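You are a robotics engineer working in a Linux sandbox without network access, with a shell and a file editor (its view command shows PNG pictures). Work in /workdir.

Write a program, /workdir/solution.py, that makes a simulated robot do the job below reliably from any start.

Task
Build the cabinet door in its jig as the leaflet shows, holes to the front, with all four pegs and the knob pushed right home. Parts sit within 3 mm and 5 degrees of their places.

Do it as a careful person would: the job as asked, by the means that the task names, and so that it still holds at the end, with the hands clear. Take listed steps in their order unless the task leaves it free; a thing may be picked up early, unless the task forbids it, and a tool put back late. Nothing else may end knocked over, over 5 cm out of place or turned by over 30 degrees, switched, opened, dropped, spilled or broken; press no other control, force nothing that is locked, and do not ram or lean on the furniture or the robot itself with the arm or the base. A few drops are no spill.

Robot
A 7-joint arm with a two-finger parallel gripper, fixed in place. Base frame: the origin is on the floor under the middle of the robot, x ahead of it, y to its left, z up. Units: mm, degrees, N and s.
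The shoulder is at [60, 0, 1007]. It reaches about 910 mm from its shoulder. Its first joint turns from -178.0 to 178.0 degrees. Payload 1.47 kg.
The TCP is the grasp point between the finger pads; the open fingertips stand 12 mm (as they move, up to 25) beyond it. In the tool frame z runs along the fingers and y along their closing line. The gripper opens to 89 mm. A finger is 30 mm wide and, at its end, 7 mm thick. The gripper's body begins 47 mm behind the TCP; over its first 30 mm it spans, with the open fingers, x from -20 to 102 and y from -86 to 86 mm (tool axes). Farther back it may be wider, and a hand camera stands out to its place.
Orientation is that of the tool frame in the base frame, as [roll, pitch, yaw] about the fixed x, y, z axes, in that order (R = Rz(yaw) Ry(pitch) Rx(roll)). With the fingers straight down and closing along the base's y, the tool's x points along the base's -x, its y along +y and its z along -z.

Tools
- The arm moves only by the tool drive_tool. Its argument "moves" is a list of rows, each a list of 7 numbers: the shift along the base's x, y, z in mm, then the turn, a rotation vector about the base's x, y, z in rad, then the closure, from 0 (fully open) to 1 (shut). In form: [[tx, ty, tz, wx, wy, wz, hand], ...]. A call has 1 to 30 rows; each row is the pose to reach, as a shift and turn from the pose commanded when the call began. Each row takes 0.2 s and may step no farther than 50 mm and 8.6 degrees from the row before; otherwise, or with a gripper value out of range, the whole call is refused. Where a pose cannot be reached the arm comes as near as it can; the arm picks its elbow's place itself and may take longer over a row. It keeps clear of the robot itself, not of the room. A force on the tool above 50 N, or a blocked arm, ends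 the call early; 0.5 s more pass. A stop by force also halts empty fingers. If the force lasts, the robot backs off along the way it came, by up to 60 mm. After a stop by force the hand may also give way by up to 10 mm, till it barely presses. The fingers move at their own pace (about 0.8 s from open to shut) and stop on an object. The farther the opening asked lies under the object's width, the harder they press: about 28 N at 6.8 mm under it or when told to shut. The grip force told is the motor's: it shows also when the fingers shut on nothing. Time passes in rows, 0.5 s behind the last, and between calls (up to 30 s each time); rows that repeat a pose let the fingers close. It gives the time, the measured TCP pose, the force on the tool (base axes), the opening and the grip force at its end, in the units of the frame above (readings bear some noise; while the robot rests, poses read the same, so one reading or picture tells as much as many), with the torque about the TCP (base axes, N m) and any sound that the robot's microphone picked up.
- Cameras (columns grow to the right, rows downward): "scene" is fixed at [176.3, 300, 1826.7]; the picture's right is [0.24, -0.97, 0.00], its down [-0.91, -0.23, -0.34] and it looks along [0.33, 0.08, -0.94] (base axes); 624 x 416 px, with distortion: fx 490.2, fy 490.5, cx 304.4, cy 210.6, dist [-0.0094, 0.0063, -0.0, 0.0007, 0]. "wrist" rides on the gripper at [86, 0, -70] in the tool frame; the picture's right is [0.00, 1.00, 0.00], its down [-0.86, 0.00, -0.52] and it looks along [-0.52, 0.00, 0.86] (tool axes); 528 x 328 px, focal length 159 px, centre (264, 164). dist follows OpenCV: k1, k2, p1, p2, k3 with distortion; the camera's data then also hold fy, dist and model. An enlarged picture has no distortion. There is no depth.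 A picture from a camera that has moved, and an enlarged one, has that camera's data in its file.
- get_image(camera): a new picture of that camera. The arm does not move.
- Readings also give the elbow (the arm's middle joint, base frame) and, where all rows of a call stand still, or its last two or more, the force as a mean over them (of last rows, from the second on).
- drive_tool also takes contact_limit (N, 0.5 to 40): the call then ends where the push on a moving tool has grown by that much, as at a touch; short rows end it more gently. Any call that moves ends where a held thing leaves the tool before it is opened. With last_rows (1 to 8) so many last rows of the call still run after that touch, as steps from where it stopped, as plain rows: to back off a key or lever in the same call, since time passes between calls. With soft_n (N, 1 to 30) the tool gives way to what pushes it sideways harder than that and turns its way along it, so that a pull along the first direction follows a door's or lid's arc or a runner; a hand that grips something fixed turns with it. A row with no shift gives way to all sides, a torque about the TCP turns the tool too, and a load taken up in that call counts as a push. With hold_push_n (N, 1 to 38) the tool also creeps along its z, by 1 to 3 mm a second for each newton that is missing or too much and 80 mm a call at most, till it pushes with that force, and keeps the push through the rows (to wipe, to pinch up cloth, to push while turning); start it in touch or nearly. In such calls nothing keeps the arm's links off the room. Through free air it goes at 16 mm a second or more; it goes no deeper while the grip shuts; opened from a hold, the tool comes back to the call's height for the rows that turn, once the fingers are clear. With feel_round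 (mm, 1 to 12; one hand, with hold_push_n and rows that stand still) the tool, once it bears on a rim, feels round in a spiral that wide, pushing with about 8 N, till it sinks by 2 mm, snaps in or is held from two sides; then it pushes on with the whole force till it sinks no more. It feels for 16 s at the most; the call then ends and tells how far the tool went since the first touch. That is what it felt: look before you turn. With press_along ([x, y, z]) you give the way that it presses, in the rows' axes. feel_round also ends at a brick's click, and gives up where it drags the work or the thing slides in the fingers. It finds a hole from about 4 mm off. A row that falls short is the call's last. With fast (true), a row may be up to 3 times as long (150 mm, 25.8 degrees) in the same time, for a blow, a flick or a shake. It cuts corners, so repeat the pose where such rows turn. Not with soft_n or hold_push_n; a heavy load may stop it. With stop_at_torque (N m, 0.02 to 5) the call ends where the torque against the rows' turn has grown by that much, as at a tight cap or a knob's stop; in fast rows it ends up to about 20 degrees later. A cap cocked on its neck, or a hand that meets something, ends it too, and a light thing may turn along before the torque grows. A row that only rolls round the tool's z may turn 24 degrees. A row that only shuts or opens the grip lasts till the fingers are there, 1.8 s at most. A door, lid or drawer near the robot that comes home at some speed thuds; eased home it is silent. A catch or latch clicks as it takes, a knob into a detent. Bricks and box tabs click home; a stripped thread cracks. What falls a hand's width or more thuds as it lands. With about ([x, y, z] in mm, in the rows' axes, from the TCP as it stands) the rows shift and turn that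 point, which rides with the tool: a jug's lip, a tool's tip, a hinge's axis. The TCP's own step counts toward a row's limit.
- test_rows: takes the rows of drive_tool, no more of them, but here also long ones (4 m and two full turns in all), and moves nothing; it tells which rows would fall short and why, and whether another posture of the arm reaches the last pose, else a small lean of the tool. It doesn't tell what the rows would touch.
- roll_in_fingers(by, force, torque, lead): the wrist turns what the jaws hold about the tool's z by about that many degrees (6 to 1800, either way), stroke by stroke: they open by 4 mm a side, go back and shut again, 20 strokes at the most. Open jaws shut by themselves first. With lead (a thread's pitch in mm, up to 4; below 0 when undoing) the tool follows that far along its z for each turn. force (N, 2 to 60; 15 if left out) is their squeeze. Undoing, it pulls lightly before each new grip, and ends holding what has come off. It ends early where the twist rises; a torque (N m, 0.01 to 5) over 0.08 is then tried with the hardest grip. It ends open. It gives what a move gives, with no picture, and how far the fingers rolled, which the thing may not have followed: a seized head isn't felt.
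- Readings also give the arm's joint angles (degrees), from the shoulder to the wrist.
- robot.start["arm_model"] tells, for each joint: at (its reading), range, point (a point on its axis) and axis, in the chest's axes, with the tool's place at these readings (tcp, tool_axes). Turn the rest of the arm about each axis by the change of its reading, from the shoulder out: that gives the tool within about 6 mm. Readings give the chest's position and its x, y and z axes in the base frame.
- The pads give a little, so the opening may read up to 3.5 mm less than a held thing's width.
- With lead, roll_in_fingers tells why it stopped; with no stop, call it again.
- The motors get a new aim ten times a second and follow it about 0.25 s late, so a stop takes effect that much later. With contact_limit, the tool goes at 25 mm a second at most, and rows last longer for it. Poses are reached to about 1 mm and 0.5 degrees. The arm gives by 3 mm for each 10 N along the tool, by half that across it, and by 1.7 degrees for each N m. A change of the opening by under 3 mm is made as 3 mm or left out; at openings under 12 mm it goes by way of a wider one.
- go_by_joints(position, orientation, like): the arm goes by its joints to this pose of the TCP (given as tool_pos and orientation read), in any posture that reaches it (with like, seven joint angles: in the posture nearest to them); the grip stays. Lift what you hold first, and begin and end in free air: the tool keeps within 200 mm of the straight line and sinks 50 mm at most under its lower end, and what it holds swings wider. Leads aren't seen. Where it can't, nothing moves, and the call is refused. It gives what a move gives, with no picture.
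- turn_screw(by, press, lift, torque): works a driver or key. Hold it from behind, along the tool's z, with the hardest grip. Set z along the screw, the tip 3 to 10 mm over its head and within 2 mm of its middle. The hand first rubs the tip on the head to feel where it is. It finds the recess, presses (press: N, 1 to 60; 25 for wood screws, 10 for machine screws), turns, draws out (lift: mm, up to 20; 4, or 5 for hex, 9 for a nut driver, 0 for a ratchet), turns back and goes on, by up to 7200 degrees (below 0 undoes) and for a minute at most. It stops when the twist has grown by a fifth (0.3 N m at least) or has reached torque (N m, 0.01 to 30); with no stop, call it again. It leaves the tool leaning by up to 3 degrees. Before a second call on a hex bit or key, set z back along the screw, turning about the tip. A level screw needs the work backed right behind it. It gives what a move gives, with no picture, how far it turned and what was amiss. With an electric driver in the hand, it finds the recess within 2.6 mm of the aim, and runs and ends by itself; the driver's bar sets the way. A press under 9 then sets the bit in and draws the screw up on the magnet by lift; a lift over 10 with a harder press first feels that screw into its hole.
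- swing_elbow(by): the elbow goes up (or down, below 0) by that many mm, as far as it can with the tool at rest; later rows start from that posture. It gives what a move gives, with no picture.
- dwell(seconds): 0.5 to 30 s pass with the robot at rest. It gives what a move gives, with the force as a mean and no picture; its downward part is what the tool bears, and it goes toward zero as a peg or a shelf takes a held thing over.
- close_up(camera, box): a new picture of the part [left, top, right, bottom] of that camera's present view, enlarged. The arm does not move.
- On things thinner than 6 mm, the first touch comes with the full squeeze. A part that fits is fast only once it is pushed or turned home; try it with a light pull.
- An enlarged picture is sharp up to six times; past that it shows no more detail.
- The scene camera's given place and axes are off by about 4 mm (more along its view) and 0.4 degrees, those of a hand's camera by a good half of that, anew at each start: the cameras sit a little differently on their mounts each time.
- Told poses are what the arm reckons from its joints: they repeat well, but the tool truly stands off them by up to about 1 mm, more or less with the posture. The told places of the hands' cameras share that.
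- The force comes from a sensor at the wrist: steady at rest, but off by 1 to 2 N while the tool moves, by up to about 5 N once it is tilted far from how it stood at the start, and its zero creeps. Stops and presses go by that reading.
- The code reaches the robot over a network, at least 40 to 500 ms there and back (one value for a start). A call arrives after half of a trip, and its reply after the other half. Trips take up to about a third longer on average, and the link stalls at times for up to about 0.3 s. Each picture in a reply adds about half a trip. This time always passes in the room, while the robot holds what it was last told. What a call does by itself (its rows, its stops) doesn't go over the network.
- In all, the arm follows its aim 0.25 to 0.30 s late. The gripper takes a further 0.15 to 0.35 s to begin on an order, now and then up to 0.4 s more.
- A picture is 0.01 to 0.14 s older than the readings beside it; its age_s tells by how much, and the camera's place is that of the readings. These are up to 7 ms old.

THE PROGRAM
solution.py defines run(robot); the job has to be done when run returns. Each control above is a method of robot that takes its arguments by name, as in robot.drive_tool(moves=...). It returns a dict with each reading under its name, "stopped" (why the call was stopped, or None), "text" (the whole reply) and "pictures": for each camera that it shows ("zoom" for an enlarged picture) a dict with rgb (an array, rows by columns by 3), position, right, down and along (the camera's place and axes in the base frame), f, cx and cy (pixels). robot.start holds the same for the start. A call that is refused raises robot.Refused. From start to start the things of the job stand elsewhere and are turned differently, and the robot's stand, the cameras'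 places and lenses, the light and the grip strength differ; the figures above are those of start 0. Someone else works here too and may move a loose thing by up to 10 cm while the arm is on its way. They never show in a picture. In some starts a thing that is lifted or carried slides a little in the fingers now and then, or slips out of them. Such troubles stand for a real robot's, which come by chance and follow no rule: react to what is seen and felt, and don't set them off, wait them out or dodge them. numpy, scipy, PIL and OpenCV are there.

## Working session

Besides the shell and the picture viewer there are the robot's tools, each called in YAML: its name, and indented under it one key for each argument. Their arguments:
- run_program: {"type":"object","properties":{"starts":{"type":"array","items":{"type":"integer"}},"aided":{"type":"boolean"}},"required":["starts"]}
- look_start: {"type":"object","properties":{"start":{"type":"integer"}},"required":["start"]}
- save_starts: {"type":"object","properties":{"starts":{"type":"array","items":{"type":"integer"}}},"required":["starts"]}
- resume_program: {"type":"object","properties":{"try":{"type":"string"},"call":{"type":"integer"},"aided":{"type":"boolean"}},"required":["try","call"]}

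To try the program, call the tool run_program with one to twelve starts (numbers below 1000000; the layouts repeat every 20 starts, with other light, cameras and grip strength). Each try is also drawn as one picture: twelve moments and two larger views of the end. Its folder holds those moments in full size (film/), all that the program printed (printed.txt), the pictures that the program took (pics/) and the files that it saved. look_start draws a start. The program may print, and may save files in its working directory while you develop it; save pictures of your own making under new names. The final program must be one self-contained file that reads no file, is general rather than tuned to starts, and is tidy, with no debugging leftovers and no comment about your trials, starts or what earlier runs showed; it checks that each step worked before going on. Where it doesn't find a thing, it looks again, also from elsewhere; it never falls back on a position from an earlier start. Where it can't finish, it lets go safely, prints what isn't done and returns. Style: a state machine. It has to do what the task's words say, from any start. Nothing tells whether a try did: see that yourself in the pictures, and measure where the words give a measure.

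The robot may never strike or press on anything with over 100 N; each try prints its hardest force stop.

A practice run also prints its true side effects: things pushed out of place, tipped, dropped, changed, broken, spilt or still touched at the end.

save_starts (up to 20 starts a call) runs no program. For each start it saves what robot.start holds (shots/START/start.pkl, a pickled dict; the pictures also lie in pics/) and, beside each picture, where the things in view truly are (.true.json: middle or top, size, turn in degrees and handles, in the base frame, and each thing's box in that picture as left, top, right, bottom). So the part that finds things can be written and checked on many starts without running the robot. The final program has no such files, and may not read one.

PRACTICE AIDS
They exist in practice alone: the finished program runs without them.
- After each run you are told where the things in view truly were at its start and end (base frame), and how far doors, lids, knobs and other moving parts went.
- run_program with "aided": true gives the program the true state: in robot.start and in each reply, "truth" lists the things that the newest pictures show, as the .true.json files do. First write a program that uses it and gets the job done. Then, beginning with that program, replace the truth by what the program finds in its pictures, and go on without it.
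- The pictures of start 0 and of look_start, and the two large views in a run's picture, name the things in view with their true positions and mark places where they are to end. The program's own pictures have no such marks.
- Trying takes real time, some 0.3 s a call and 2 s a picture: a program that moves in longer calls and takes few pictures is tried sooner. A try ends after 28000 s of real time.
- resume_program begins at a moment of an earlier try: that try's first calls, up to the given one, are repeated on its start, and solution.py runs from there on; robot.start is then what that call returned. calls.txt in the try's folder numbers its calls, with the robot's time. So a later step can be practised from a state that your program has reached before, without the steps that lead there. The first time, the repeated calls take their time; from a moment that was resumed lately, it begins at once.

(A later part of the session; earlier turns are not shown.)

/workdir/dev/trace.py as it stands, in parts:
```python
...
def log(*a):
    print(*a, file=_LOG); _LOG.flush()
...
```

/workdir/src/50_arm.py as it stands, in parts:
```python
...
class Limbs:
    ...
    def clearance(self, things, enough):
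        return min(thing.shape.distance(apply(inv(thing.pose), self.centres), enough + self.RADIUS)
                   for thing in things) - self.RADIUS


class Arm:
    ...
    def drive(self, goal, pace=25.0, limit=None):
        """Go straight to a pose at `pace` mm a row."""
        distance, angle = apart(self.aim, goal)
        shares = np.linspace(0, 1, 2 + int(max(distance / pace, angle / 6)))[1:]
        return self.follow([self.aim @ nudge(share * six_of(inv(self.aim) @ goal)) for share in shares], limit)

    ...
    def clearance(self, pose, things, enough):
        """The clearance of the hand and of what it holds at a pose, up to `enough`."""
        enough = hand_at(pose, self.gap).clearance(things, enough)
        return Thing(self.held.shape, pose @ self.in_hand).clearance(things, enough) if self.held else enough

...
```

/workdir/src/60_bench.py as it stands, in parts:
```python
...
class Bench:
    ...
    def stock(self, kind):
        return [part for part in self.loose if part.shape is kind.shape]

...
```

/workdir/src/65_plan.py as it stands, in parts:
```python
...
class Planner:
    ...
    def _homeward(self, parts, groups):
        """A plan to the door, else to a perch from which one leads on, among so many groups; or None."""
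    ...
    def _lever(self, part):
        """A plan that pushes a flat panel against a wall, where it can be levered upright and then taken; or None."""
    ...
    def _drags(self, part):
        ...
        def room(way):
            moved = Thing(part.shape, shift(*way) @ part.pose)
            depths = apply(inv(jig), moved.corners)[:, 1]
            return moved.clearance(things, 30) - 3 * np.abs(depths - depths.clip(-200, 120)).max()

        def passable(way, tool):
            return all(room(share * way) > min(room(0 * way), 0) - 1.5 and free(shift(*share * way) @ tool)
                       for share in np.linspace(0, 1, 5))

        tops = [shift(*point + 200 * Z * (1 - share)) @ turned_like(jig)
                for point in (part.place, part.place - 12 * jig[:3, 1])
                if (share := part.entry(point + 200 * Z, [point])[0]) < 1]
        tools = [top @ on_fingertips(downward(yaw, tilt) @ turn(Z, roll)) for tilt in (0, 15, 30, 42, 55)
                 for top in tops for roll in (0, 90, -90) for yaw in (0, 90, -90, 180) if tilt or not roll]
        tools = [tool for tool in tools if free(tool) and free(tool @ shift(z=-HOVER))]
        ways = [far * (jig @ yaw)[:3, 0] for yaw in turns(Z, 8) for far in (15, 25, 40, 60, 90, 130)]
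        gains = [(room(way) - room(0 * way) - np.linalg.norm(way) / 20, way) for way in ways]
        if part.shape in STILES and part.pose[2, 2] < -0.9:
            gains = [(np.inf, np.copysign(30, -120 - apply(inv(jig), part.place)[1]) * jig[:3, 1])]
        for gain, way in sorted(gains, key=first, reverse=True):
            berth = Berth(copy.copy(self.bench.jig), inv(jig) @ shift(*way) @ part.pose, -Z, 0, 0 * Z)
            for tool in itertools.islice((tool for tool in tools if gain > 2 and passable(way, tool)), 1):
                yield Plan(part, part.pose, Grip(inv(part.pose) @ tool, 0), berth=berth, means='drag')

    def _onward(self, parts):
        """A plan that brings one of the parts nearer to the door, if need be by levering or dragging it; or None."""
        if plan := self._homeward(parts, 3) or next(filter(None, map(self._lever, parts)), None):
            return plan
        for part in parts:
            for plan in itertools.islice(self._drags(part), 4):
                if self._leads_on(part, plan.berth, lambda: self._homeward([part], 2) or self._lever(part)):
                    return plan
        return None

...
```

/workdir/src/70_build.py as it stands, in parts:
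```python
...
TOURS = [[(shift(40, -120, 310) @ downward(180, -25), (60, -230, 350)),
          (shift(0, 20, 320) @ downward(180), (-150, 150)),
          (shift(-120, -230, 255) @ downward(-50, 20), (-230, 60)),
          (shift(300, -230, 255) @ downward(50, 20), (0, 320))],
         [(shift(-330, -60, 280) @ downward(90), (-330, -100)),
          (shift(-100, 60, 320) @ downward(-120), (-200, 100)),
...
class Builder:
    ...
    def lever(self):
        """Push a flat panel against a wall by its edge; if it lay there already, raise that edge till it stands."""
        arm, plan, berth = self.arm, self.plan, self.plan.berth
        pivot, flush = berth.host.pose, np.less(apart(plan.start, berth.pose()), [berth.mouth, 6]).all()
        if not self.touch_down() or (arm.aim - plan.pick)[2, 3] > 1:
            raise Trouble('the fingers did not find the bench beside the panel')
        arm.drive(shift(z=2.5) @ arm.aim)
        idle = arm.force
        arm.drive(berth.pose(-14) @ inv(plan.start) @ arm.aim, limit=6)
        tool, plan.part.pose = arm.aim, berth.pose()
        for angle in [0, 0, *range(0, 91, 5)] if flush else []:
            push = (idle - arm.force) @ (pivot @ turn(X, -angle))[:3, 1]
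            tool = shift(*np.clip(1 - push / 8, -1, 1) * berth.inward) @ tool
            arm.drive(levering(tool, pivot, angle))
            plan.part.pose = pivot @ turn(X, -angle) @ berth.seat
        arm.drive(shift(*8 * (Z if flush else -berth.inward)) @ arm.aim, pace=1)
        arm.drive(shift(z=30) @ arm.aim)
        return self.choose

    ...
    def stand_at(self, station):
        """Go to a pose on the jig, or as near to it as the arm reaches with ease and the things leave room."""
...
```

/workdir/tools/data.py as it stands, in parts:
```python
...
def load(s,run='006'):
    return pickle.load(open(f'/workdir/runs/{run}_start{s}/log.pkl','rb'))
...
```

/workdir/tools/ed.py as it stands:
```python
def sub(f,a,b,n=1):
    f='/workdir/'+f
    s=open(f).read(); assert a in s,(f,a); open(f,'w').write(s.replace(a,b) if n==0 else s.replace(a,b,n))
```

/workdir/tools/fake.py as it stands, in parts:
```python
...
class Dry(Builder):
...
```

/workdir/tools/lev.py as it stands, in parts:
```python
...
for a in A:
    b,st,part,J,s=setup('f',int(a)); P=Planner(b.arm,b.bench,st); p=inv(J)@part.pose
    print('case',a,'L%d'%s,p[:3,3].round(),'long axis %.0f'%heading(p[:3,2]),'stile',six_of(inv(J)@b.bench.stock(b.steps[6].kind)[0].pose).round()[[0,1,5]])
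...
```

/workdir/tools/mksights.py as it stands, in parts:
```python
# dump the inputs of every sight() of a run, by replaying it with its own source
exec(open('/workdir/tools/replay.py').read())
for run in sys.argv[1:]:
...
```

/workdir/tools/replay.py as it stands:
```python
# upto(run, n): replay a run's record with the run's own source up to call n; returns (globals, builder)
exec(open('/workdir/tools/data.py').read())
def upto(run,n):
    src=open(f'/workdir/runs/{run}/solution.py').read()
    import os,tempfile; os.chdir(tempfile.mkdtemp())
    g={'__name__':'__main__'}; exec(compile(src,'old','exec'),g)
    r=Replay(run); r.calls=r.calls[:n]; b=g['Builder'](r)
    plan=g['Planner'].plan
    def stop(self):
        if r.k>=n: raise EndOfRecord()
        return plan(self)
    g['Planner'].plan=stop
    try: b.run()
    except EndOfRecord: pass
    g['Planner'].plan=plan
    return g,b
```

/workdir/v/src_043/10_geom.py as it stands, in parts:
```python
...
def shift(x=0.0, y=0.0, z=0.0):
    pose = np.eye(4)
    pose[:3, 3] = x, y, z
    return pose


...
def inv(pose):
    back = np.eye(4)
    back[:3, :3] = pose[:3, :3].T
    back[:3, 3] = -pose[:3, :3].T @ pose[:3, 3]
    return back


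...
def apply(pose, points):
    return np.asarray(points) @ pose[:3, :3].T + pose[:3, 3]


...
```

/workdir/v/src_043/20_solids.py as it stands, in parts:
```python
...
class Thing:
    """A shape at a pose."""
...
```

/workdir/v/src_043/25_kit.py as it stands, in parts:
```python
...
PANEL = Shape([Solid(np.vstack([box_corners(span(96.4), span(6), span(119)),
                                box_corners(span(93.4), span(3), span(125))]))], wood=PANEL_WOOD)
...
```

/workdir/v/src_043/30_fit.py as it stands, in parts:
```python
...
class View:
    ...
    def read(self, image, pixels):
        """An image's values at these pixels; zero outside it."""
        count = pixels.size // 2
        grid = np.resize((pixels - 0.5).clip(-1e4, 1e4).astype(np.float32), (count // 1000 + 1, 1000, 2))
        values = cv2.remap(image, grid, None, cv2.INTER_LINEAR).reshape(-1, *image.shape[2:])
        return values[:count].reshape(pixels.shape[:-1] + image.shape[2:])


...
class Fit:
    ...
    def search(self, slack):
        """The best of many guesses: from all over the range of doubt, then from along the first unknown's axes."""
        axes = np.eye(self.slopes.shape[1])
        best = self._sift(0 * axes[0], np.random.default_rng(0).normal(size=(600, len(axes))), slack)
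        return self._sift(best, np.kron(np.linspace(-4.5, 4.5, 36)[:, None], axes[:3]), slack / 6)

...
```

```bash
cd /workdir && sed -n '342,372p;406,436p;509,540p' runs/045_start373/log.txt | cut -c1-150; sed -n '306,336p' runs/045_start368/log.txt | cut -c1-150
```

```text
== lever right panel cpu 117 
   #233 t459 drive n1 [ 0.8  1.4 -0. ] r0  -> [ -87.6 -108.4   86.9] F [0 0 0] gap 40.6  
   #234 t462 drive n3 [  0.  -0. -50.] r0 {'contact_limit': 6.0} -> [ -87.5 -109.1   36.9] F [0 0 0] gap 40.6  
   #235 t464 drive n16 [  0.   0. -30.] r0 {'contact_limit': 4.0} -> [ -87.3 -108.7   24.1] F [0 0 1] gap 40.6 stopped in row 9: touch  
   #236 t465 drive n1 [0.  0.  2.5] r0  -> [ -87.6 -108.8   26.2] F [0 0 0] gap 40.6  
   #237 t466 drive n1 [-14.3   0.1   0. ] r0 {'contact_limit': 6.0} -> [ -93.1 -108.1   26.6] F [0 0 1] gap 40.6 stopped in row 1: touch  
   #238 t467 drive n1 [-0.9 -0.   0. ] r0  -> [ -93.1 -108.6   26.5] F [3 0 1] gap 40.6  
      TRUE door panel [-155.5 -107.3    3. ] y-0 t180
   #239 t468 drive n1 [-0.6 -0.   0. ] r0  -> [ -93.1 -108.6   26.5] F [3 0 1] gap 40.6  
   #240 t468 drive n1 [-0.6 -0.   0. ] r0  -> [ -93.2 -108.6   26.5] F [4 0 1] gap 40.6  
   #241 t469 drive n1 [-0.4 -0.   7.7] r1  -> [ -93.1 -108.6   33.5] F [6 1 0] gap 40.6  
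      TRUE door panel [-155.5 -107.3    7. ] y-0 t176
   #242 t470 drive n1 [-0.8 -0.   7.6] r1  -> [ -93.5 -108.6   41.4] F [6 1 1] gap 40.6  
      TRUE door panel [-156.2 -106.6   11. ] y-0 t171
   #243 t471 drive n1 [-1.5 -0.   7.5] r1  -> [ -94.7 -108.6   49.8] F [7 0 2] gap 40.6  
      TRUE door panel [-156.9 -107.3   15. ] y-0 t165
   #244 t472 drive n1 [-2.1 -0.   7.3] r1  -> [ -96.4 -108.3   57.5] F [7 0 2] gap 40.6  
      TRUE door panel [-158.3 -107.3   19. ] y-0 t161
   #245 t473 drive n1 [-2.7 -0.   7.1] r1  -> [ -99.1 -108.3   64.9] F [8 0 4] gap 40.6  
      TRUE door panel [-159.7 -107.3   23. ] y-0 t155
   #246 t473 drive n1 [-3.2 -0.   6.8] r1  -> [-102.  -108.1   71.5] F [ 8 -1  4] gap 40.6  
      TRUE door panel [-161.1 -107.3   26. ] y-0 t151
   #247 t474 drive n1 [-3.8 -0.   6.5] r1  -> [-106.1 -107.8   79.4] F [ 8 -1  6] gap 41.0  
      TRUE door panel [-163.3 -106.5   30. ] y-0 t145
   #248 t475 drive n1 [-4.3 -0.   6.2] r1  -> [-111.1 -107.8   85.8] F [ 7 -1  7] gap 41.0  
      TRUE door panel [-165.4 -107.2   33. ] y-0 t140
   #249 t476 drive n1 [-4.9 -0.   5.7] r1  -> [-116.3 -107.9   91.6] F [ 7 -2  6] gap 41.0  
      TRUE door panel [-168.2 -107.2   36. ] y-0 t135
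   #250 t477 drive n1 [-5.4 -0.   5.2] r1  -> [-125.4 -108.6   94. ] F [0 0 0] gap 40.6  
      TRUE door panel [-153.4 -106.6    4. ] y-0 t179
   #251 t478 drive n1 [-6.6 -0.   3.8] r1  -> [-131.  -109.1   97.9] F [0 0 0] gap 40.6  
== lever right panel cpu 153 
   #291 t570 drive n1 [-0.2  1.5 -0. ] r0  -> [ -85.1 -106.8   86.7] F [0 0 0] gap 40.6  
   #292 t573 drive n3 [  0.   0. -50.] r0 {'contact_limit': 6.0} -> [ -84.8 -106.3   36.6] F [0 0 1] gap 40.6  
   #293 t575 drive n16 [  0.   0. -30.] r0 {'contact_limit': 4.0} -> [ -84.9 -106.1   23.8] F [0 0 1] gap 40.6 stopped in row 9: touch  
   #294 t576 drive n1 [0.  0.  2.5] r0  -> [ -84.7 -106.5   26.4] F [0 0 1] gap 40.6  
   #295 t577 drive n1 [-17.4   0.1   0. ] r0 {'contact_limit': 6.0} -> [ -93.3 -106.7   26.9] F [1 0 1] gap 40.6 stopped in row 1: touch  
   #296 t578 drive n1 [-0.9 -0.   0. ] r0  -> [ -93.3 -106.5   26.8] F [ 2 -1  1] gap 40.6  
   #297 t579 drive n1 [-0.7 -0.   0. ] r0  -> [ -93.2 -106.6   26.8] F [3 0 1] gap 40.6  
   #298 t580 drive n1 [-0.6 -0.   0. ] r0  -> [ -93.3 -106.5   26.8] F [ 4 -1  1] gap 40.6  
   #299 t580 drive n1 [-0.3 -0.   7.7] r1  -> [ -93.  -106.5   33.3] F [4 0 0] gap 40.6  
      TRUE door panel [-156.2 -106.6    6. ] y-0 t176
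   #300 t581 drive n1 [-1.1 -0.   7.6] r1  -> [ -93.7 -106.2   42. ] F [ 6 -1  1] gap 40.6  
   #301 t582 drive n1 [-1.5 -0.   7.4] r1  -> [ -94.7 -106.1   49.2] F [6 0 2] gap 40.6  
      TRUE door panel [-156.9 -105.8   15. ] y-0 t166
   #302 t583 drive n1 [-2.1 -0.   7.2] r1  -> [ -96.2 -106.    56.7] F [ 8 -1  3] gap 40.6  
      TRUE door panel [-157.6 -106.6   19. ] y-0 t161
   #303 t584 drive n1 [-2.6 -0.   7.1] r1  -> [ -99.  -105.9   64.3] F [ 8 -2  4] gap 41.0  
      TRUE door panel [-159.  -106.6   22. ] y-0 t156
   #304 t585 drive n1 [-3.2 -0.   6.8] r1  -> [-101.8 -105.4   71.4] F [ 8 -2  5] gap 41.0  
      TRUE door panel [-161.1 -105.8   26. ] y-0 t151
   #305 t586 drive n1 [-3.7 -0.   6.5] r1  -> [-105.7 -105.4   78.4] F [ 8 -3  6] gap 41.0  
      TRUE door panel [-162.6 -105.8   29. ] y-0 t146
   #306 t586 drive n1 [-4.3 -0.   6.1] r1  -> [-110.8 -105.1   85.2] F [7 0 6] gap 41.0  
      TRUE door panel [-165.4 -105.8   33. ] y-0 t141
   #307 t587 drive n1 [-4.9 -0.   5.6] r1  -> [-115.7 -105.1   90.8] F [ 6 -1  6] gap 41.0  
      TRUE door panel [-167.5 -105.1   36. ] y-0 t136
   #308 t588 drive n1 [-5.4 -0.   5.1] r1  -> [-121.8 -104.6   96.7] F [ 5 -1  7] gap 41.0  
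      TRUE door panel [-170.3 -105.1   38. ] y-0 t131
   #309 t589 drive n1 [-5.9 -0.   4.6] r1  -> [-128.6 -105.   101.7] F [4 0 7] gap 41.0  
      TRUE door panel [-173.9 -105.8   41. ] y-0 t125
   #310 t590 drive n1 [-6.4 -0.   3.9] r1  -> [-135.  -104.6  105.4] F [ 4 -1  7] gap 41.0  
== lever right panel cpu 220 
   #368 t762 drive n1 [0.1 0.2 0.2] r0  -> [ -88.  -111.6   86.6] F [0 0 1] gap 39.8  
   #369 t764 drive n3 [  0.   0. -50.] r0 {'contact_limit': 6.0} -> [ -88.2 -111.3   36.7] F [0 0 0] gap 39.8  
   #370 t767 drive n16 [  0.   0. -30.] r0 {'contact_limit': 4.0} -> [ -88.5 -111.1   24.1] F [0 0 1] gap 39.8 stopped in row 9: touch  
   #371 t768 drive n1 [0.  0.  2.5] r0  -> [ -88.6 -111.3   25.9] F [0 0 1] gap 39.8  
   #372 t769 drive n1 [-14.1   0.1   0. ] r0 {'contact_limit': 6.0} -> [ -93.3 -111.2   26.1] F [0 0 1] gap 39.8 stopped in row 1: touch  
      TRUE door panel [-156.2 -110.8    3. ] y-0 t180
   #373 t770 drive n1 [-0.9 -0.   0. ] r0  -> [ -93.3 -110.8   26.1] F [3 0 1] gap 39.8  
   #374 t771 drive n1 [-0.7 -0.   0. ] r0  -> [ -93.4 -110.9   26.1] F [3 0 1] gap 39.8  
   #375 t772 drive n1 [-0.6 -0.   0. ] r0  -> [ -93.5 -110.8   26.1] F [ 4 -1  1] gap 39.8  
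   #376 t773 drive n1 [-0.4 -0.   7.7] r1  -> [ -93.2 -110.8   34.1] F [6 0 0] gap 39.8  
      TRUE door panel [-155.5 -110.1    7. ] y-0 t175
   #377 t774 drive n1 [-0.9 -0.   7.6] r1  -> [ -93.5 -111.1   41.6] F [6 0 1] gap 39.8  
      TRUE door panel [-156.9 -110.1   11. ] y-0 t171
   #378 t774 drive n1 [-1.6 -0.   7.4] r1  -> [ -94.8 -110.6   49.7] F [6 0 2] gap 40.2  
      TRUE door panel [-156.9 -110.1   15. ] y-0 t165
   #379 t775 drive n1 [-2.2 -0.   7.2] r1  -> [ -96.4 -110.9   56.6] F [ 8 -1  3] gap 40.2  
      TRUE door panel [-158.3 -110.1   19. ] y-0 t161
   #380 t776 drive n1 [-2.6 -0.   7. ] r1  -> [ -98.9 -110.6   64.5] F [8 0 4] gap 40.2  
      TRUE door panel [-159.7 -110.1   23. ] y-0 t155
   #381 t777 drive n1 [-3.2 -0.   6.8] r1  -> [-102.3 -110.2   72. ] F [ 8 -2  4] gap 40.2  
      TRUE door panel [-161.1 -110.1   27. ] y-0 t150
   #382 t778 drive n1 [-3.8 -0.   6.5] r1  -> [-106.  -109.9   79.2] F [ 9 -1  6] gap 40.2  
      TRUE door panel [-163.3 -109.4   30. ] y-0 t145
   #383 t779 drive n1 [-4.2 -0.   6.2] r1  -> [-111.3 -109.5   85.9] F [ 8 -2  7] gap 40.2  
      TRUE door panel [-166.1 -109.4   33. ] y-0 t140
   #384 t780 drive n1 [-4.8 -0.   5.7] r1  -> [-116.1 -109.8   91.3] F [ 6 -1  6] gap 40.2  
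      TRUE door panel [-168.2 -110.1   36. ] y-0 t135
   #385 t780 drive n1 [-5.5 -0.   5.1] r1  -> [-117.9 -109.7   93.4] F [0 0 1] gap 39.8 stops so far: 1, the hardest at 50 N / stopped in row 1: the f
      TRUE door panel [-153.4 -109.4    4. ] y-0 t179
!! TROUBLE stopped in row 1: the force on the tool passed its limit at 50 N (the readings are from after the stop); the commanded pose is now the meas
== recover right panel cpu 220 
== lever right panel cpu 77 
   #206 t376 drive n1 [1.2 1.4 0. ] r0  -> [-56.9 -92.6  87.4] F [0 0 0] gap 40.3  
   #207 t379 drive n3 [ -0.  -0. -50.] r0 {'contact_limit': 6.0} -> [-57.8 -92.   36.6] F [0 0 0] gap 40.3  
   #208 t381 drive n16 [ -0.   0. -30.] r0 {'contact_limit': 4.0} -> [-57.8 -92.2  25.5] F [ 0 -1  1] gap 40.0 stopped in row 9: touch  
   #209 t382 drive n1 [0.  0.  2.5] r0  -> [-58.1 -92.   27.3] F [0 0 0] gap 40.3  
   #210 t384 drive n1 [-15.5   0.2  -0.1] r0 {'contact_limit': 6.0} -> [-65.4 -92.5  27.4] F [1 0 0] gap 40.3 stopped in row 1: touch  
   #211 t384 drive n1 [-0.9 -0.   0. ] r0  -> [-65.4 -92.4  27.4] F [ 3 -1  0] gap 40.3  
   #212 t385 drive n1 [-0.6 -0.   0. ] r0  -> [-65.4 -92.4  27.4] F [ 3 -1  0] gap 40.3  
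   #213 t386 drive n1 [-0.6 -0.   0. ] r0  -> [-65.4 -92.5  27.4] F [4 0 0] gap 40.3  
   #214 t387 drive n1 [-0.7 -0.  10.1] r1  -> [-65.1 -92.7  37.8] F [6 0 0] gap 40.0  
      TRUE door panel [-142.9  -93.1    8. ] y-90 t5
   #215 t388 drive n1 [-1.4 -0.  10. ] r1  -> [-65.9 -92.6  47.4] F [ 7 -1  0] gap 40.3  
      TRUE door panel [-143.6  -93.8   13. ] y-90 t10
   #216 t389 drive n1 [-2.1 -0.   9.8] r1  -> [-67.7 -92.6  57.8] F [ 8 -1  1] gap 40.3  
      TRUE door panel [-144.3  -93.1   18. ] y-90 t14
   #217 t390 drive n1 [-2.9 -0.   9.5] r1  -> [-70.4 -92.1  68.1] F [ 8 -2  2] gap 40.3  
      TRUE door panel [-145.7  -93.    23. ] y-90 t20
   #218 t391 drive n1 [-3.7 -0.   9.2] r1  -> [-74.  -92.1  77.6] F [ 8 -2  2] gap 40.3  
      TRUE door panel [-148.5  -93.    28. ] y-90 t25
   #219 t392 drive n1 [-4.5 -0.   8.8] r1  -> [-78.5 -92.1  87.2] F [ 9 -2  4] gap 40.3  
      TRUE door panel [-150.6  -92.3   33. ] y-90 t30
   #220 t392 drive n1 [-5.1 -0.   8.5] r1  -> [-83.8 -91.6  96.1] F [7 0 4] gap 40.8  
      TRUE door panel [-153.5  -92.3   37. ] y-90 t35
   #221 t393 drive n1 [-6.  -0.   7.8] r1  -> [-90.  -91.1 103.9] F [ 9 -2  5] gap 40.8  
      TRUE door panel [-157.  -93.   41.] y-90 t40
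   #222 t394 drive n1 [-6.6 -0.   7.4] r1  -> [-97.1 -91.  111.8] F [ 7 -1  5] gap 40.3  
      TRUE door panel [-160.5  -92.3   45. ] y-90 t45
   #223 t395 drive n1 [-7.3 -0.   6.7] r1  -> [-105.   -91.1  119.4] F [6 0 6] gap 40.8  
      TRUE door panel [-164.8  -92.3   49. ] y-90 t51
   #224 t396 drive n1 [-7.9 -0.   5.9] r1  -> [-112.9  -90.9  125.2] F [6 0 6] gap 40.8  
      TRUE door panel [-169.   -92.3   52. ] y-90 t56
```

```bash
cd /workdir && grep -n "no way to grip" -B12 runs/045_start361/log.txt | head -30 | cut -c1-170; echo; grep -n "no way to grip" -B12 runs/045_start377/log.txt | head -16 | cut -c1-170; grep -c "== lever" runs/044*/log.txt
```

```text
447-   #305 t542 drive n1 [0. 0. 0.] r0  -> [ 63.3  -0.3 277.9] F [0 0 0] gap 30.0  
448-== look_around right panel cpu 103 
449-   #306 t546 drive n13 [-393.7  -60.     1.8] r90  -> [-330.4  -59.5  278.3] F [0 0 0] gap 30.0  
450-   #307 t548 drive n1 [0. 0. 0.] r0  -> [-330.4  -59.5  278.5] F [0 0 0] gap 88.7  
451-   #310 t553 drive n22 [230.1 119.8  40.5] r150  -> [-99.   60.5 319.1] F [0 0 0] gap 88.7  
452-   #313 t557 drive n13 [287.5 -42.    0.3] r90  -> [187.9  18.3 319.8] F [0 0 0] gap 88.7  
453-   #316 t560 drive n9 [-127.8 -168.2  -29.9] r60  -> [  59.6 -149.8  289.1] F [0 0 0] gap 88.7  
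454-   #319 t564 drive n10 [360.3   4.7 -19.7] r30  -> [ 420.1 -145.3  269.6] F [0 0 0] gap 88.7  
455-  M031 stock 7 mounts [array([-2.3,  1.6, -3.8, -0. ,  0.3, -0.2]), array([ 5.1, -1.8, -1. ,  0. , -0.4,  0.3])] 
456-  found PANEL 0.51 [  85. -106.    4.   73.  -64.  -64.] err [ 0.8 -0.4  1.3]
457-  found PEG 0.40 [ 198. -140.   26.    1.    0.    4.] err [ 0.1 -0.3 -0. ]
458-== approach right panel cpu 125 
459:!! TROUBLE there is no way to grip the right panel
460-== recover right panel cpu 220 
461-== let_go right panel cpu 220 
462-== look_around right panel cpu 220 
463-   #324 t597 drive n10 [-310.2   25.3   40.1] r65  -> [ 109.6 -120.5  309.5] F [ 0 -1  0] gap 88.7  
464-   #328 t600 drive n4 [-39.9 140.2  10.2] r25  -> [ 70.8  19.5 321.6] F [0 0 0] gap 88.7  
465-   #331 t606 drive n19 [-120.3 -249.9  -65.5] r131  -> [ -50.8 -230.1  254.8] F [0 0 0] gap 88.7  
466-   #334 t611 drive n19 [175.3  61.2  38.8] r131  -> [ 125.4 -169.   293.8] F [0 0 0] gap 88.7  
467-   #335 t616 drive n19 [245.  -61.1 -38.7] r131  -> [ 370.5 -229.6  254.8] F [0 0 0] gap 88.7  
468-  M032 stock 7 mounts [array([-2.3,  1.6, -3.8, -0. ,  0.3, -0.2]), array([ 4.9, -2.1, -0.9,  0. , -0.4,  0.3])] 
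469-== approach right panel cpu 229 
470:!! TROUBLE there is no way to grip the right panel
471-== recover right panel cpu 325 
472-== let_go right panel cpu 325 
473-== look_around right panel cpu 325 
474-   #340 t652 drive n18 [-630.1  169.9   25.1] r45  -> [-260.   -59.8  280.4] F [0 0 0] gap 88.7  
475-   #343 t658 drive n22 [230.  120.   39.9] r150  -> [-30.7  60.4 320.4] F [0 0 0] gap 88.7  
476-   #346 t662 drive n13 [272.3 -61.6  -0.1] r90  -> [241.9  -1.8 319.8] F [0 0 0] gap 88.7  

291-   #188 t456 drive n1 [0. 0. 0.] r0  -> [ 63.6  -0.2 278.2] F [0 0 0] gap 30.0  
292-== look_around right panel cpu 105 
293-   #189 t460 drive n14 [ -23.7 -120.    31.8] r93  -> [  40.1 -120.1  310.5] F [-1  0  0] gap 30.0  
294-   #190 t462 drive n1 [0. 0. 0.] r0  -> [  40.1 -119.7  310.2] F [-1  0  0] gap 88.8  
295-   #194 t466 drive n5 [-40.1 115.    9.9] r25  -> [  0.6  -5.2 319.3] F [-1  0  0] gap 88.8  
296-   #197 t472 drive n19 [-120.2 -225.   -64.8] r131  -> [-119.4 -229.8  254.5] F [-1  0 -1] gap 88.8  
297-   #200 t478 drive n19 [201.5  41.9  -6.9] r131  -> [  81.5 -188.7  248.1] F [0 0 0] gap 88.8  
298-   #201 t483 drive n19 [218.3 -42.    7.1] r131  -> [ 300.1 -230.1  255.5] F [0 0 0] gap 88.8  
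299-  M023 stock 7 mounts [array([-0.5, -0.8, -6.1, -0.2, -0. , -0. ]), array([-3. ,  0.8, -3.8, -0.1,  0.1, -0. ])] 
300-  found PANEL 0.51 [123. -97.   3.  73.  64.  65.] err [-0.7  0.3  0.5]
301-  found KNOB 0.38 [ 409. -160.   11.  -16.   17.  -17.] err [-0.3  1.2 -0.3]
302-== approach right panel cpu 130 
303:!! TROUBLE there is no way to grip the right panel
304-== recover right panel cpu 275 
305-== let_go right panel cpu 275 
306-== look_around right panel cpu 275 
runs/044_start361/log.txt:0
runs/044_start368/log.txt:0
runs/044_start372/log.txt:3
runs/044_start373/log.txt:0
runs/044_start377/log.txt:0
```

```bash
cd /workdir && cat > tools/snap.py <<'E'
# snap.py RUN N OUT: replay a run up to call N and save the bench (things by name) for dry planning
import sys
exec(open('/workdir/tools/replay.py').read())
run,n,out=sys.argv[1],int(sys.argv[2]),sys.argv[3]
g,b=upto(run,n); N=g['NAMES']
pickle.dump(dict(run=run,fixtures={N[id(s)]:t.pose for s,t in b.bench.fixtures.items()},loose=[(N[id(t.shape)],t.pose) for t in b.bench.loose],step=b.steps.index(b.step),pose=b.arm.pose,joints=b.arm.joints),open('/workdir/'+out,'wb'))
print('saved',out)
E
cat tools/monte.py; export OMP_NUM_THREADS=1; (time python3 tools/snap.py 045_start361 323 data/snap_361.pkl) 2>&1 | tail -4 &
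(time python3 tools/snap.py 045_start377 205 data/snap_377.pkl) 2>&1 | tail -4; wait
```

```text
# dry runs with a part fallen at a random level pose: monte.py KIND SEED.. (KIND: h r k p n)
import sys, io
args=sys.argv[1:]; __name__='x'
exec(open('/workdir/tools/fake.py').read())
def setup(kind,seed):
    rng=np.random.default_rng([ord(kind),seed]); s=int(rng.integers(20))
    if kind=='f': case=pickle.load(open('/workdir/data/fcases.pkl','rb'))[seed]; s=case[0]
    b=Dry(s); J=b.bench.jig.pose; bench=b.bench
    k={'h':0,'r':int(rng.integers(1,4)),'k':6,'p':int(rng.integers(7,11)),'n':11,'l':int(rng.integers(4,6)),'f':5}[kind]
    if kind in 'pl': k={'p':10,'l':5}[kind]
    for st in b.steps[:k]:
        part=bench.stock(st.kind)[0]; bench.loose.remove(part); part.pose=J@st.seat; st.part=part; st.done=True
    st=b.steps[k]; part=bench.stock(st.kind)[0]
    if kind=='f':
        part.pose=J@nudge(np.array(case[2])); bench.stock(b.steps[6].kind)[0].pose=J@nudge(np.array(case[3]))
    while kind!='f':
        u=rng.uniform
        if kind in 'hk': x,y,att=u(-25,25),u(-125 if kind=='h' else -200,-50),turn(Z,rng.normal()*6)@turn(X,90*rng.integers(4))
        if kind=='r': x,y,att=u(-330,140),u(-190,-50),turn(Z,u(0,360))@[turn(X,90),turn(X,90),turn(X,90),turn(Y,90),turn(Y,-90)][rng.integers(5)]
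        if kind=='l': x,y,att=*((u(-100,200),u(-140,-50)) if seed<100 and u()>.002 else (u(-100,420),u(-140,110))),turn(Z,u(0,360))@turn(X,90)
        if kind=='p': x,y,att=u(-200,350),u(-205,-15),turn(Z,u(0,360))
        if kind=='n': x,y,att=u(-150,490),u(-205,-15),turn(Z,u(0,360))@(turn(X,-KNOB_LEAN) if u()<.8 else turn(X,90))
        ok=False
        for z in (0,8,22,26,40) if kind in 'pn' else (0,):
            part.pose=J@shift(x,y,z)@resting(part.shape,att)
            if part.clearance(bench.obstacles(but=part),1)>-0.05: ok=z==0 or min(t.shape.distance(apply(inv(t.pose)@J,[[x,y,z-1]]),1) for t in bench.fixtures.values())<0; break
        if ok: break
    b.stand_at(TOURS[0][0][0]); return b,st,part,J,s
def one(kind,seed):
    b,st,part,J,s=setup(kind,seed); t=time.time(); P=inv(J)@part.pose
    def choose():
        if part in b.bench.door or len(b.out)>7: return None
        return Builder.choose(b)
    def drag():
        p=b.plan; b.out.append('DRAG %s'%((p.berth.pose()-p.start)[:3,3]@J[:3,:2]).round()); b.arm.drive(p.hover); p.part.pose=p.berth.pose()
        w=unit((p.berth.pose()-p.start)[:3,3])@J[:3,1]
        if p.part.shape in STILES and abs(p.part.pose[2,2])>.9 and abs(w)>.6: p.part.pose=p.part.pose@turn(X,-90*np.sign(w*(p.part.pose[:3,0]@J[:3,0])))
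        b.bench.let_settle(p.part)
        low=shift(z=740)@resting(p.part.shape,p.part.pose)
        if Thing(p.part.shape,low).clearance(b.bench.things(but=p.part),1)>-1: p.part.pose=low
        return choose
    def lever():
        p=b.plan; flush=np.less(apart(p.start,p.berth.pose()),[10,6]).all(); b.out.append('DRAG-%s %s%s'%('LEVER' if flush else 'PUSH',(inv(J)@p.berth.pose())[:2,3].round(),'LS'[int(p.berth.seat[1,3]>-50)])); b.arm.drive(p.hover); b.arm.drive(shift(z=100)@p.berth.pose()@p.grip.pose)
        p.part.pose=p.berth.host.pose@turn(X,-90*flush)@p.berth.seat
        return choose
    b.lever=lever
    def look_around():
        b.out.append('LOOK'); b.stand_at(TOURS[0][0][0]); b.stand_at(TOURS[0][-1][0]); return choose
    b.look_around=look_around
    def recover(): return Builder.recover(b)
    b.recover=recover
    b.choose=b.find_jig=choose; b.drag=drag
    with contextlib.redirect_stdout(io.StringIO()) as o: b.run()
    good=part in b.bench.door
    print(kind,seed,'L%d'%s,'%.0fs'%(time.time()-t),'OK' if good else 'FAIL',st.name,P[:3,3].round(),'x',P[:3,0].round(1),'y',P[:3,1].round(1),'low%.0f'%b.r.low,'|'.join(o[:3]+' P'*('PERCH' in o) if o[:4]!='DRAG' else o for o in b.out),o.getvalue().split('\n')[0],flush=True)
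if args:
    for a in args[1:]: one(args[0],int(a))

real	1m56.746s
user	1m54.965s
sys	0m0.318s

real	2m2.487s
user	2m0.690s
sys	0m0.314s
```

```bash
cd /workdir && ls -la data/snap*; cat tools/fake.py; cat > /tmp/e.py <<'E'
exec(open('tools/ed.py').read())
sub('tools/monte.py',"def setup(kind,seed):\n","""def snap(seed):
    d=pickle.load(open('/workdir/data/snap_%d.pkl'%seed,'rb')); s=int(d['run'].split('start')[1])%20; b=Dry(s); bench=b.bench
    for n,p in d['fixtures'].items(): bench.fixtures[globals()[n]].pose=p
    J=bench.jig.pose
    for st in b.steps[:d['step']]:
        part=bench.stock(st.kind)[0]; bench.loose.remove(part); part.pose=J@st.seat; st.part=part; st.done=True
    bench.loose[:]=[Thing(globals()[n],p) for n,p in d['loose']]; st=b.steps[d['step']]
    b.stand_at(TOURS[0][0][0]); return b,st,bench.stock(st.kind)[0],J,s
def setup(kind,seed):
    if kind=='s': return snap(seed)
""")
sub('tools/lev.py',"setup('f',int(a))","setup(a[0],int(a[1:]))")
E
python3 /tmp/e.py; OMP_NUM_THREADS=1 python3 tools/lev.py s361 s377 | cut -c1-170
```

```text
-rw-r--r-- 1 agent agent 2293 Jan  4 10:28 data/snap_361.pkl
-rw-r--r-- 1 agent agent 2293 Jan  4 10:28 data/snap_377.pkl
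# kinematic dry run of planner + travel on the 20 layouts (dev only)
exec(open('/workdir/tools/data.py').read())
NAMES={id(v):k for k,v in list(globals().items()) if isinstance(v,Shape)}
def layout(s):
    T=json.load(open(glob.glob(f'/workdir/shots/{s}/pics/*scene*.true.json')[0]))
    T=T if isinstance(T,list) else T.get('things',T)
    m=[t for t in T if t['name']=='middle rail'][0]; R=turn(Z,m['yaw'])
    J=shift(*(np.array(m['centre'])-apply(R,[-245,-60,89])))@R
    S={'hinge stile':HINGE_STILE,'knob stile':KNOB_STILE,'end rail':END_RAIL,'middle rail':MIDDLE_RAIL,'door panel':PANEL,'square peg':PEG,'wooden knob':KNOB}
    parts=[]
    for t in T:
        if t['name'] in S:
            p=shift(*t['centre'])@turn(Z,t['yaw'])
            if t['name']=='square peg' and abs((inv(J)@p)[1,1])<0.7: p=p@turn(Z,90)
            if t['name']=='wooden knob':
                if s in (6,14,17): p=shift(*t['centre'])@R@turn(Z,{6:108,14:161,17:-13}[s])
                p=p@(turn(X,-90) if t['tilt']==0 else turn(X,90) if t['tilt']==180 else turn(X,-KNOB_LEAN))
                if t['tilt']: p=shift(z=740)@resting(KNOB,p)
            parts.append(Thing(S[t['name']],p))
    return J,parts
class Fake:
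    class Refused(Exception): pass
    def __init__(self,s):
        self.start=pickle.load(open(f'/workdir/shots/{s}/start.pkl','rb')); self.k=Kinematics(self.start); self.k.low-=6; self.k.high+=6; self.k.NEAREST=110
        self.j=np.array(self.start['joint angles']); self.p=self.k.forward(self.j)[0]; self.g=88.7; self.b=None; self.n=0; self.low=0
    def reply(self,text=''):
        return {'tool_pos':self.p[:3,3],'orientation':Rotation.from_matrix(self.p[:3,:3]).as_euler('xyz',degrees=True),'joint angles':self.j,'ft_force':[0,0,0],'finger_gap':self.g,'stopped':None,'text':text}
    def drive_tool(self,moves,**k):
        p0=self.p.copy(); self.n+=len(moves); assert len(moves)<=30
        for m in np.array(moves):
            p=p0.copy(); p[:3,3]+=m[:3]; p[:3,:3]=Rotation.from_rotvec(m[3:6]).as_matrix()@p[:3,:3]
            d,a=apart(p,self.p); assert d<49 and a<8.5,(d,a)
            j=self.k.solve(p,self.j,relax=False)
            if j is None or abs(j[2])>100:
                o=self.k.postures(p); j=min(o,key=lambda e:abs(e[1]-self.j)[6])[1] if o else j
            if j is None: print('OOR',self.j); return self.reply('out of reach')
            self.p,self.j=p,j
            if self.b.arm.held: self.low=min(self.low,(inv(self.b.bench.jig.pose)@p@self.b.arm.in_hand)[1,3])
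        self.g=max(88.8*(1-m[6]),self.b.plan.grip.width if self.b.plan else 0)
        return self.reply()
    def swing_elbow(self,by):
        j=self.k.solve(self.p,self.j); self.j=self.j if j is None else j; return self.reply()
    def go_by_joints(self,position,orientation,like):
        self.n+=1
        self.p=shift(*position); self.p[:3,:3]=Rotation.from_euler('xyz',orientation,degrees=True).as_matrix(); self.j=np.array(like); return self.reply()
class Dry(Builder):
    def __init__(self,s,steps=None):
        r=Fake(s); r.b=self; self.r=r
        Builder.__init__(self,r); J,parts=layout(s)
        self.bench=b=Bench(Thing(JIG,J),self.steps); b.loose=parts
        b.fixtures.update({RAIL_RACK:Thing(RAIL_RACK,J@shift(-245,-60)),PANEL_RACK:Thing(PANEL_RACK,J@shift(260,-10)),TRAY:Thing(TRAY,J@shift(290,-140))})
        self.eyes.look=lambda *a:None; b.confirm=lambda *a:True; self.out=[]
    def sight(self,*a): return 1
    def recover(self): print('RECOVER at',self.step.name,apply(inv(self.bench.jig.pose),self.arm.pose[:3,3]))
    def inspect(self): pass
    def grasp(self):
        p=self.plan; J=self.bench.jig.pose; t=inv(J)@p.pick; e=p.berth.seat@p.grip.pose
        d=lambda t:'%d/%d%s'%(np.degrees(np.arccos(np.clip(-t[2,2],-1,1)))+.5,heading(t[:3,2]) if t[2,2]>-.99 else heading(t[:3,0]),'^' if t[2,0]>.1 else 'v' if t[2,0]<-.1 else '')
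        self.out.append('%s c%.0f g%d %s>%s%s s%.0f,%.0f'%(NAMES[id(p.part.shape)][:3],p.grip.cost,p.gap-p.grip.width,d(t),d(e),('' if p.berth.final else ' PERCH')+' TIP'*p.tipped+(' SKEW%d@%s'%(p.grip.skew,p.grip.pose[[0,2],3].round()))*bool(p.grip.skew)+' LOW'*(p.berth.mouth==118),self.planner.strain(p.hover),self.planner.strain(p.berth.porch@p.grip.pose)))
        return Builder.grasp(self)
if __name__=='__main__':
    for s in map(int,sys.argv[1:]):
        t=time.time(); b=Dry(s); b.find_jig=b.choose; b.run()
        print(s,'%.0fs'%(time.time()-t),'rows',b.r.n,'y%.0f'%b.r.low,' | '.join(b.out))
case s361 L1 [  85. -106.    4.] long axis -173 stile [  11. -171.   -1.]
   [-143. -106.] 0 hand [9, -1, 4, 4, 4, 4, 3, 3, 9, 9, 9] strain 0 panel [0, 0, 0, 0, 0, 0, 0]
   [-143. -106.] 180 hand [9, -1, 4, 4, 4, 4, 3, 3, 9, 9, 9] strain 0 panel [0, 0, 0, 0, 0, 0, 0]
   [-143. -112.] 0 hand [9, -1, 4, 4, 4, 4, 3, 3, 9, 9, 9] strain 0 panel [0, 0, 0, 0, -1, 0, -1]
   [-143. -112.] 180 hand [9, -1, 4, 4, 4, 4, 3, 3, 9, 9, 9] strain 0 panel [0, 0, 0, 0, -1, 0, -1]
   [-143. -100.] 0 hand [9, -1, 4, 4, 4, 4, 3, 3, 9, 9, 9] strain 0 panel [0, 0, 0, 0, 0, 0, 0]
   [-143. -100.] 180 hand [9, -1, 4, 4, 4, 4, 3, 3, 9, 9, 9] strain 0 panel [0, 0, 0, 0, 0, 0, 0]
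   [-143. -118.] 0 hand [9, -1, 4, 4, 4, 4, 3, 2, 9, 9, 9] strain 0 panel [0, -1, -2, -3, -3, -3, -4]
   [-143. -118.] 180 hand [9, -1, 4, 4, 4, 4, 3, 2, 9, 9, 9] strain 0 panel [0, -1, -2, -3, -3, -3, -4]
   [-143.  -94.] 0 hand [9, -1, 4, 4, 4, 4, 3, 3, 9, 9, 9] strain 0 panel [0, 0, 0, 0, 0, 0, 0]
   [-143.  -94.] 180 hand [9, -1, 4, 4, 4, 4, 3, 3, 9, 9, 9] strain 0 panel [0, 0, 0, 0, 0, 0, 0]
case s377 L17 [123. -97.   3.] long axis -6 stile [  10. -148.   -7.]
   [-143.  -97.] 0 hand [9, -6, 3, 3, 2, -1, -2, -2, 9, 9, 9] strain 0 panel [0, -1, -3, -3, -3, -3, -3]
   [-143.  -97.] 180 hand [9, -6, 3, 3, 2, -1, -2, -2, 9, 9, 9] strain 0 panel [0, -1, -3, -3, -3, -3, -3]
   [-143. -103.] 0 hand [9, -6, 3, 3, 0, -2, -3, -6, 9, 9, 9] strain 0 panel [0, -2, -3, -3, -3, -3, -3]
   [-143. -103.] 180 hand [9, -6, 3, 3, 0, -2, -3, -6, 9, 9, 9] strain 0 panel [0, -2, -3, -3, -3, -3, -3]
   [-143.  -91.] 0 hand [9, -6, 3, 3, 3, 2, 0, -2, 9, 9, 9] strain 0 panel [0, 0, -3, -3, -3, -3, -3]
   [-143.  -91.] 180 hand [9, -6, 3, 3, 3, 2, 0, -2, 9, 9, 9] strain 0 panel [0, 0, -3, -3, -3, -3, -3]
   [-143. -109.] 0 hand [9, -6, 3, 2, -2, -2, -6, -6, 9, 9, 9] strain 0 panel [0, -3, -3, -3, -3, -3, -3]
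   [-143. -109.] 180 hand [9, -6, 3, 2, -2, -2, -6, -6, 9, 9, 9] strain 0 panel [0, -3, -3, -3, -3, -3, -3]
   [-143.  -85.] 0 hand [9, -6, 3, 3, 3, 3, 3, 2, 9, 6, 8] strain 0 panel [0, 0, -3, -3, -3, -3, -4]
   [-143.  -85.] 180 hand [9, -6, 3, 3, 3, 3, 3, 2, 9, 6, 8] strain 0 panel [0, 0, -3, -3, -3, -3, -4]
```

```bash
cd /workdir && cat > /tmp/e.py <<'E'
exec(open('tools/ed.py').read())
sub('src/70_build.py',"arm.drive(shift(z=2.5) @ arm.aim)","arm.drive(shift(z=1.2 if flush else 2.5) @ arm.aim)")
sub('src/65_plan.py',"""            depths = apply(inv(jig), moved.corners)[:, 1]
            return moved.clearance(things, 30) - 3 * np.abs(depths - depths.clip(-200, 120)).max()
""","""            depths = apply(inv(jig), moved.corners)[:, 1]
            return moved.clearance(things, 30) - 3 * np.abs(depths - depths.clip(-200, 120)).max()

        def worth(way):
            aside = abs(apply(inv(jig), part.place + way)[0]) * (part.shape is PANEL)
            return room(way) - aside / 8 - np.linalg.norm(way) / 20
""")
sub('src/65_plan.py',"gains = [(room(way) - room(0 * way) - np.linalg.norm(way) / 20, way) for way in ways]","gains = [(worth(way) - worth(0 * way), way) for way in ways]")
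sub('src/65_plan.py',"lambda: self._homeward([part], 2) or self._lever(part)","lambda: self._lever(part) or self._homeward([part], 2)")
E
python3 /tmp/e.py; T=550 sh tools/msome.sh /tmp/m.txt s361 s377
```

```text
s 361 L1 9s OK right panel [85 -106 4] low-106 DRAG [-90 0]|DRAG-PUSH [-143 -106]L|DRAG-LEVER [-143 -106]L|PAN 
s 377 L17 123s OK right panel [123 -97 3] low-191 KNO P|DRAG [-130 -0]|DRAG-PUSH [-143 -97]L|DRAG-LEVER [-143 -97]L|PAN 
```

```bash
cd /workdir && cat > /tmp/c.py <<'E'
import re,glob,numpy as np
for f in sorted(glob.glob('runs/04[45]_*/log.txt')):
    L=open(f).read().split('\n== ')
    for blk in L:
        if not blk.startswith('lever') or blk.count('drive')<12: continue
        out=[];last=None
        for l in blk.split('\n'):
            m=re.search(r'drive n1 .* r(\d+) .*-> \[([^\]]*)\] F \[([^\]]*)\]',l)
            if m: last=(np.array(m.group(2).split(),float),np.array(m.group(3).split(),float))
            m=re.search(r'TRUE door panel \[([^\]]*)\] y(\S+) t(\d+)',l)
            if m and last:
                c=np.array(m.group(1).split(),float); t=int(m.group(3)); t=min(t,180-t)
                if abs(c[2]-139)>5: out.append('%d:%.0f'%(t,np.linalg.norm(last[1])))
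        print(f[5:17],' '.join(out))
E
python3 /tmp/c.py; python3 -c "import mujoco" 2>&1 | tail -1
```

```text
044_start372 0:1 5:4 10:5 15:6 19:7 24:9 29:8 34:9 40:9 45:9 0:0
044_start372 0:1 4:5 9:5 14:7 19:8 24:8 29:9 34:8 40:9 44:9 50:8 54:10 60:8 65:9 70:8 75:7 80:7 85:7 90:8 90:8
045_start361 5:5 10:6 15:8 20:6 25:8 30:8 35:7 40:7 44:6 50:8 54:8 59:8 64:8 69:8 75:8 80:8 85:9 90:7 90:7 90:7
045_start368 5:6 10:7 14:8 20:8 25:8 30:10 35:8 40:10 45:9 51:8 56:8 61:9 66:8 71:8 76:7 81:7 86:7 88:7 88:7
045_start368 5:7 9:7 15:9 19:8 25:9 30:6 35:10 40:10 45:9 50:9 55:8 61:7 66:8 71:7 76:6 81:6 86:6 89:6 88:6
045_start373 0:3 4:6 9:6 15:7 19:7 25:9 29:9 35:10 40:10 45:9 1:0 0:0
045_start373 4:4 14:6 19:9 24:9 29:10 34:10 39:9 44:9 49:9 55:8 59:8 65:8 70:7 75:7 80:7 85:7 90:7 90:7
045_start373 0:1 5:6 9:6 15:6 19:9 25:9 30:9 35:11 40:11 45:9 1:1
045_start373 0:1 4:4 9:6 14:6 19:8 24:9 29:9 34:10 40:9 45:9 1:1
045_start373 0:1 5:5 9:6 19:8 24:9 29:9 34:10 50:9 55:9 61:8 66:8 71:6 76:6 81:8 86:8 90:7 90:7
```

```bash
cd /workdir && cat > /tmp/e.py <<'E'
exec(open('tools/ed.py').read())
sub('src/70_build.py',"[0, 0, *range(0, 91, 5)]","[0, 0, *range(0, 91, 6)]")
E
python3 /tmp/e.py; awk 'length>120' src/*.py; ./mk.sh dev && OMP_NUM_THREADS=1 timeout 500 python3 tools/smoke.py 028_start148 2>&1 | tail -3; ./mk.sh dev dev/flatp.py
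```

```text
smoke ok up to call 70 EndOfRecord()
```

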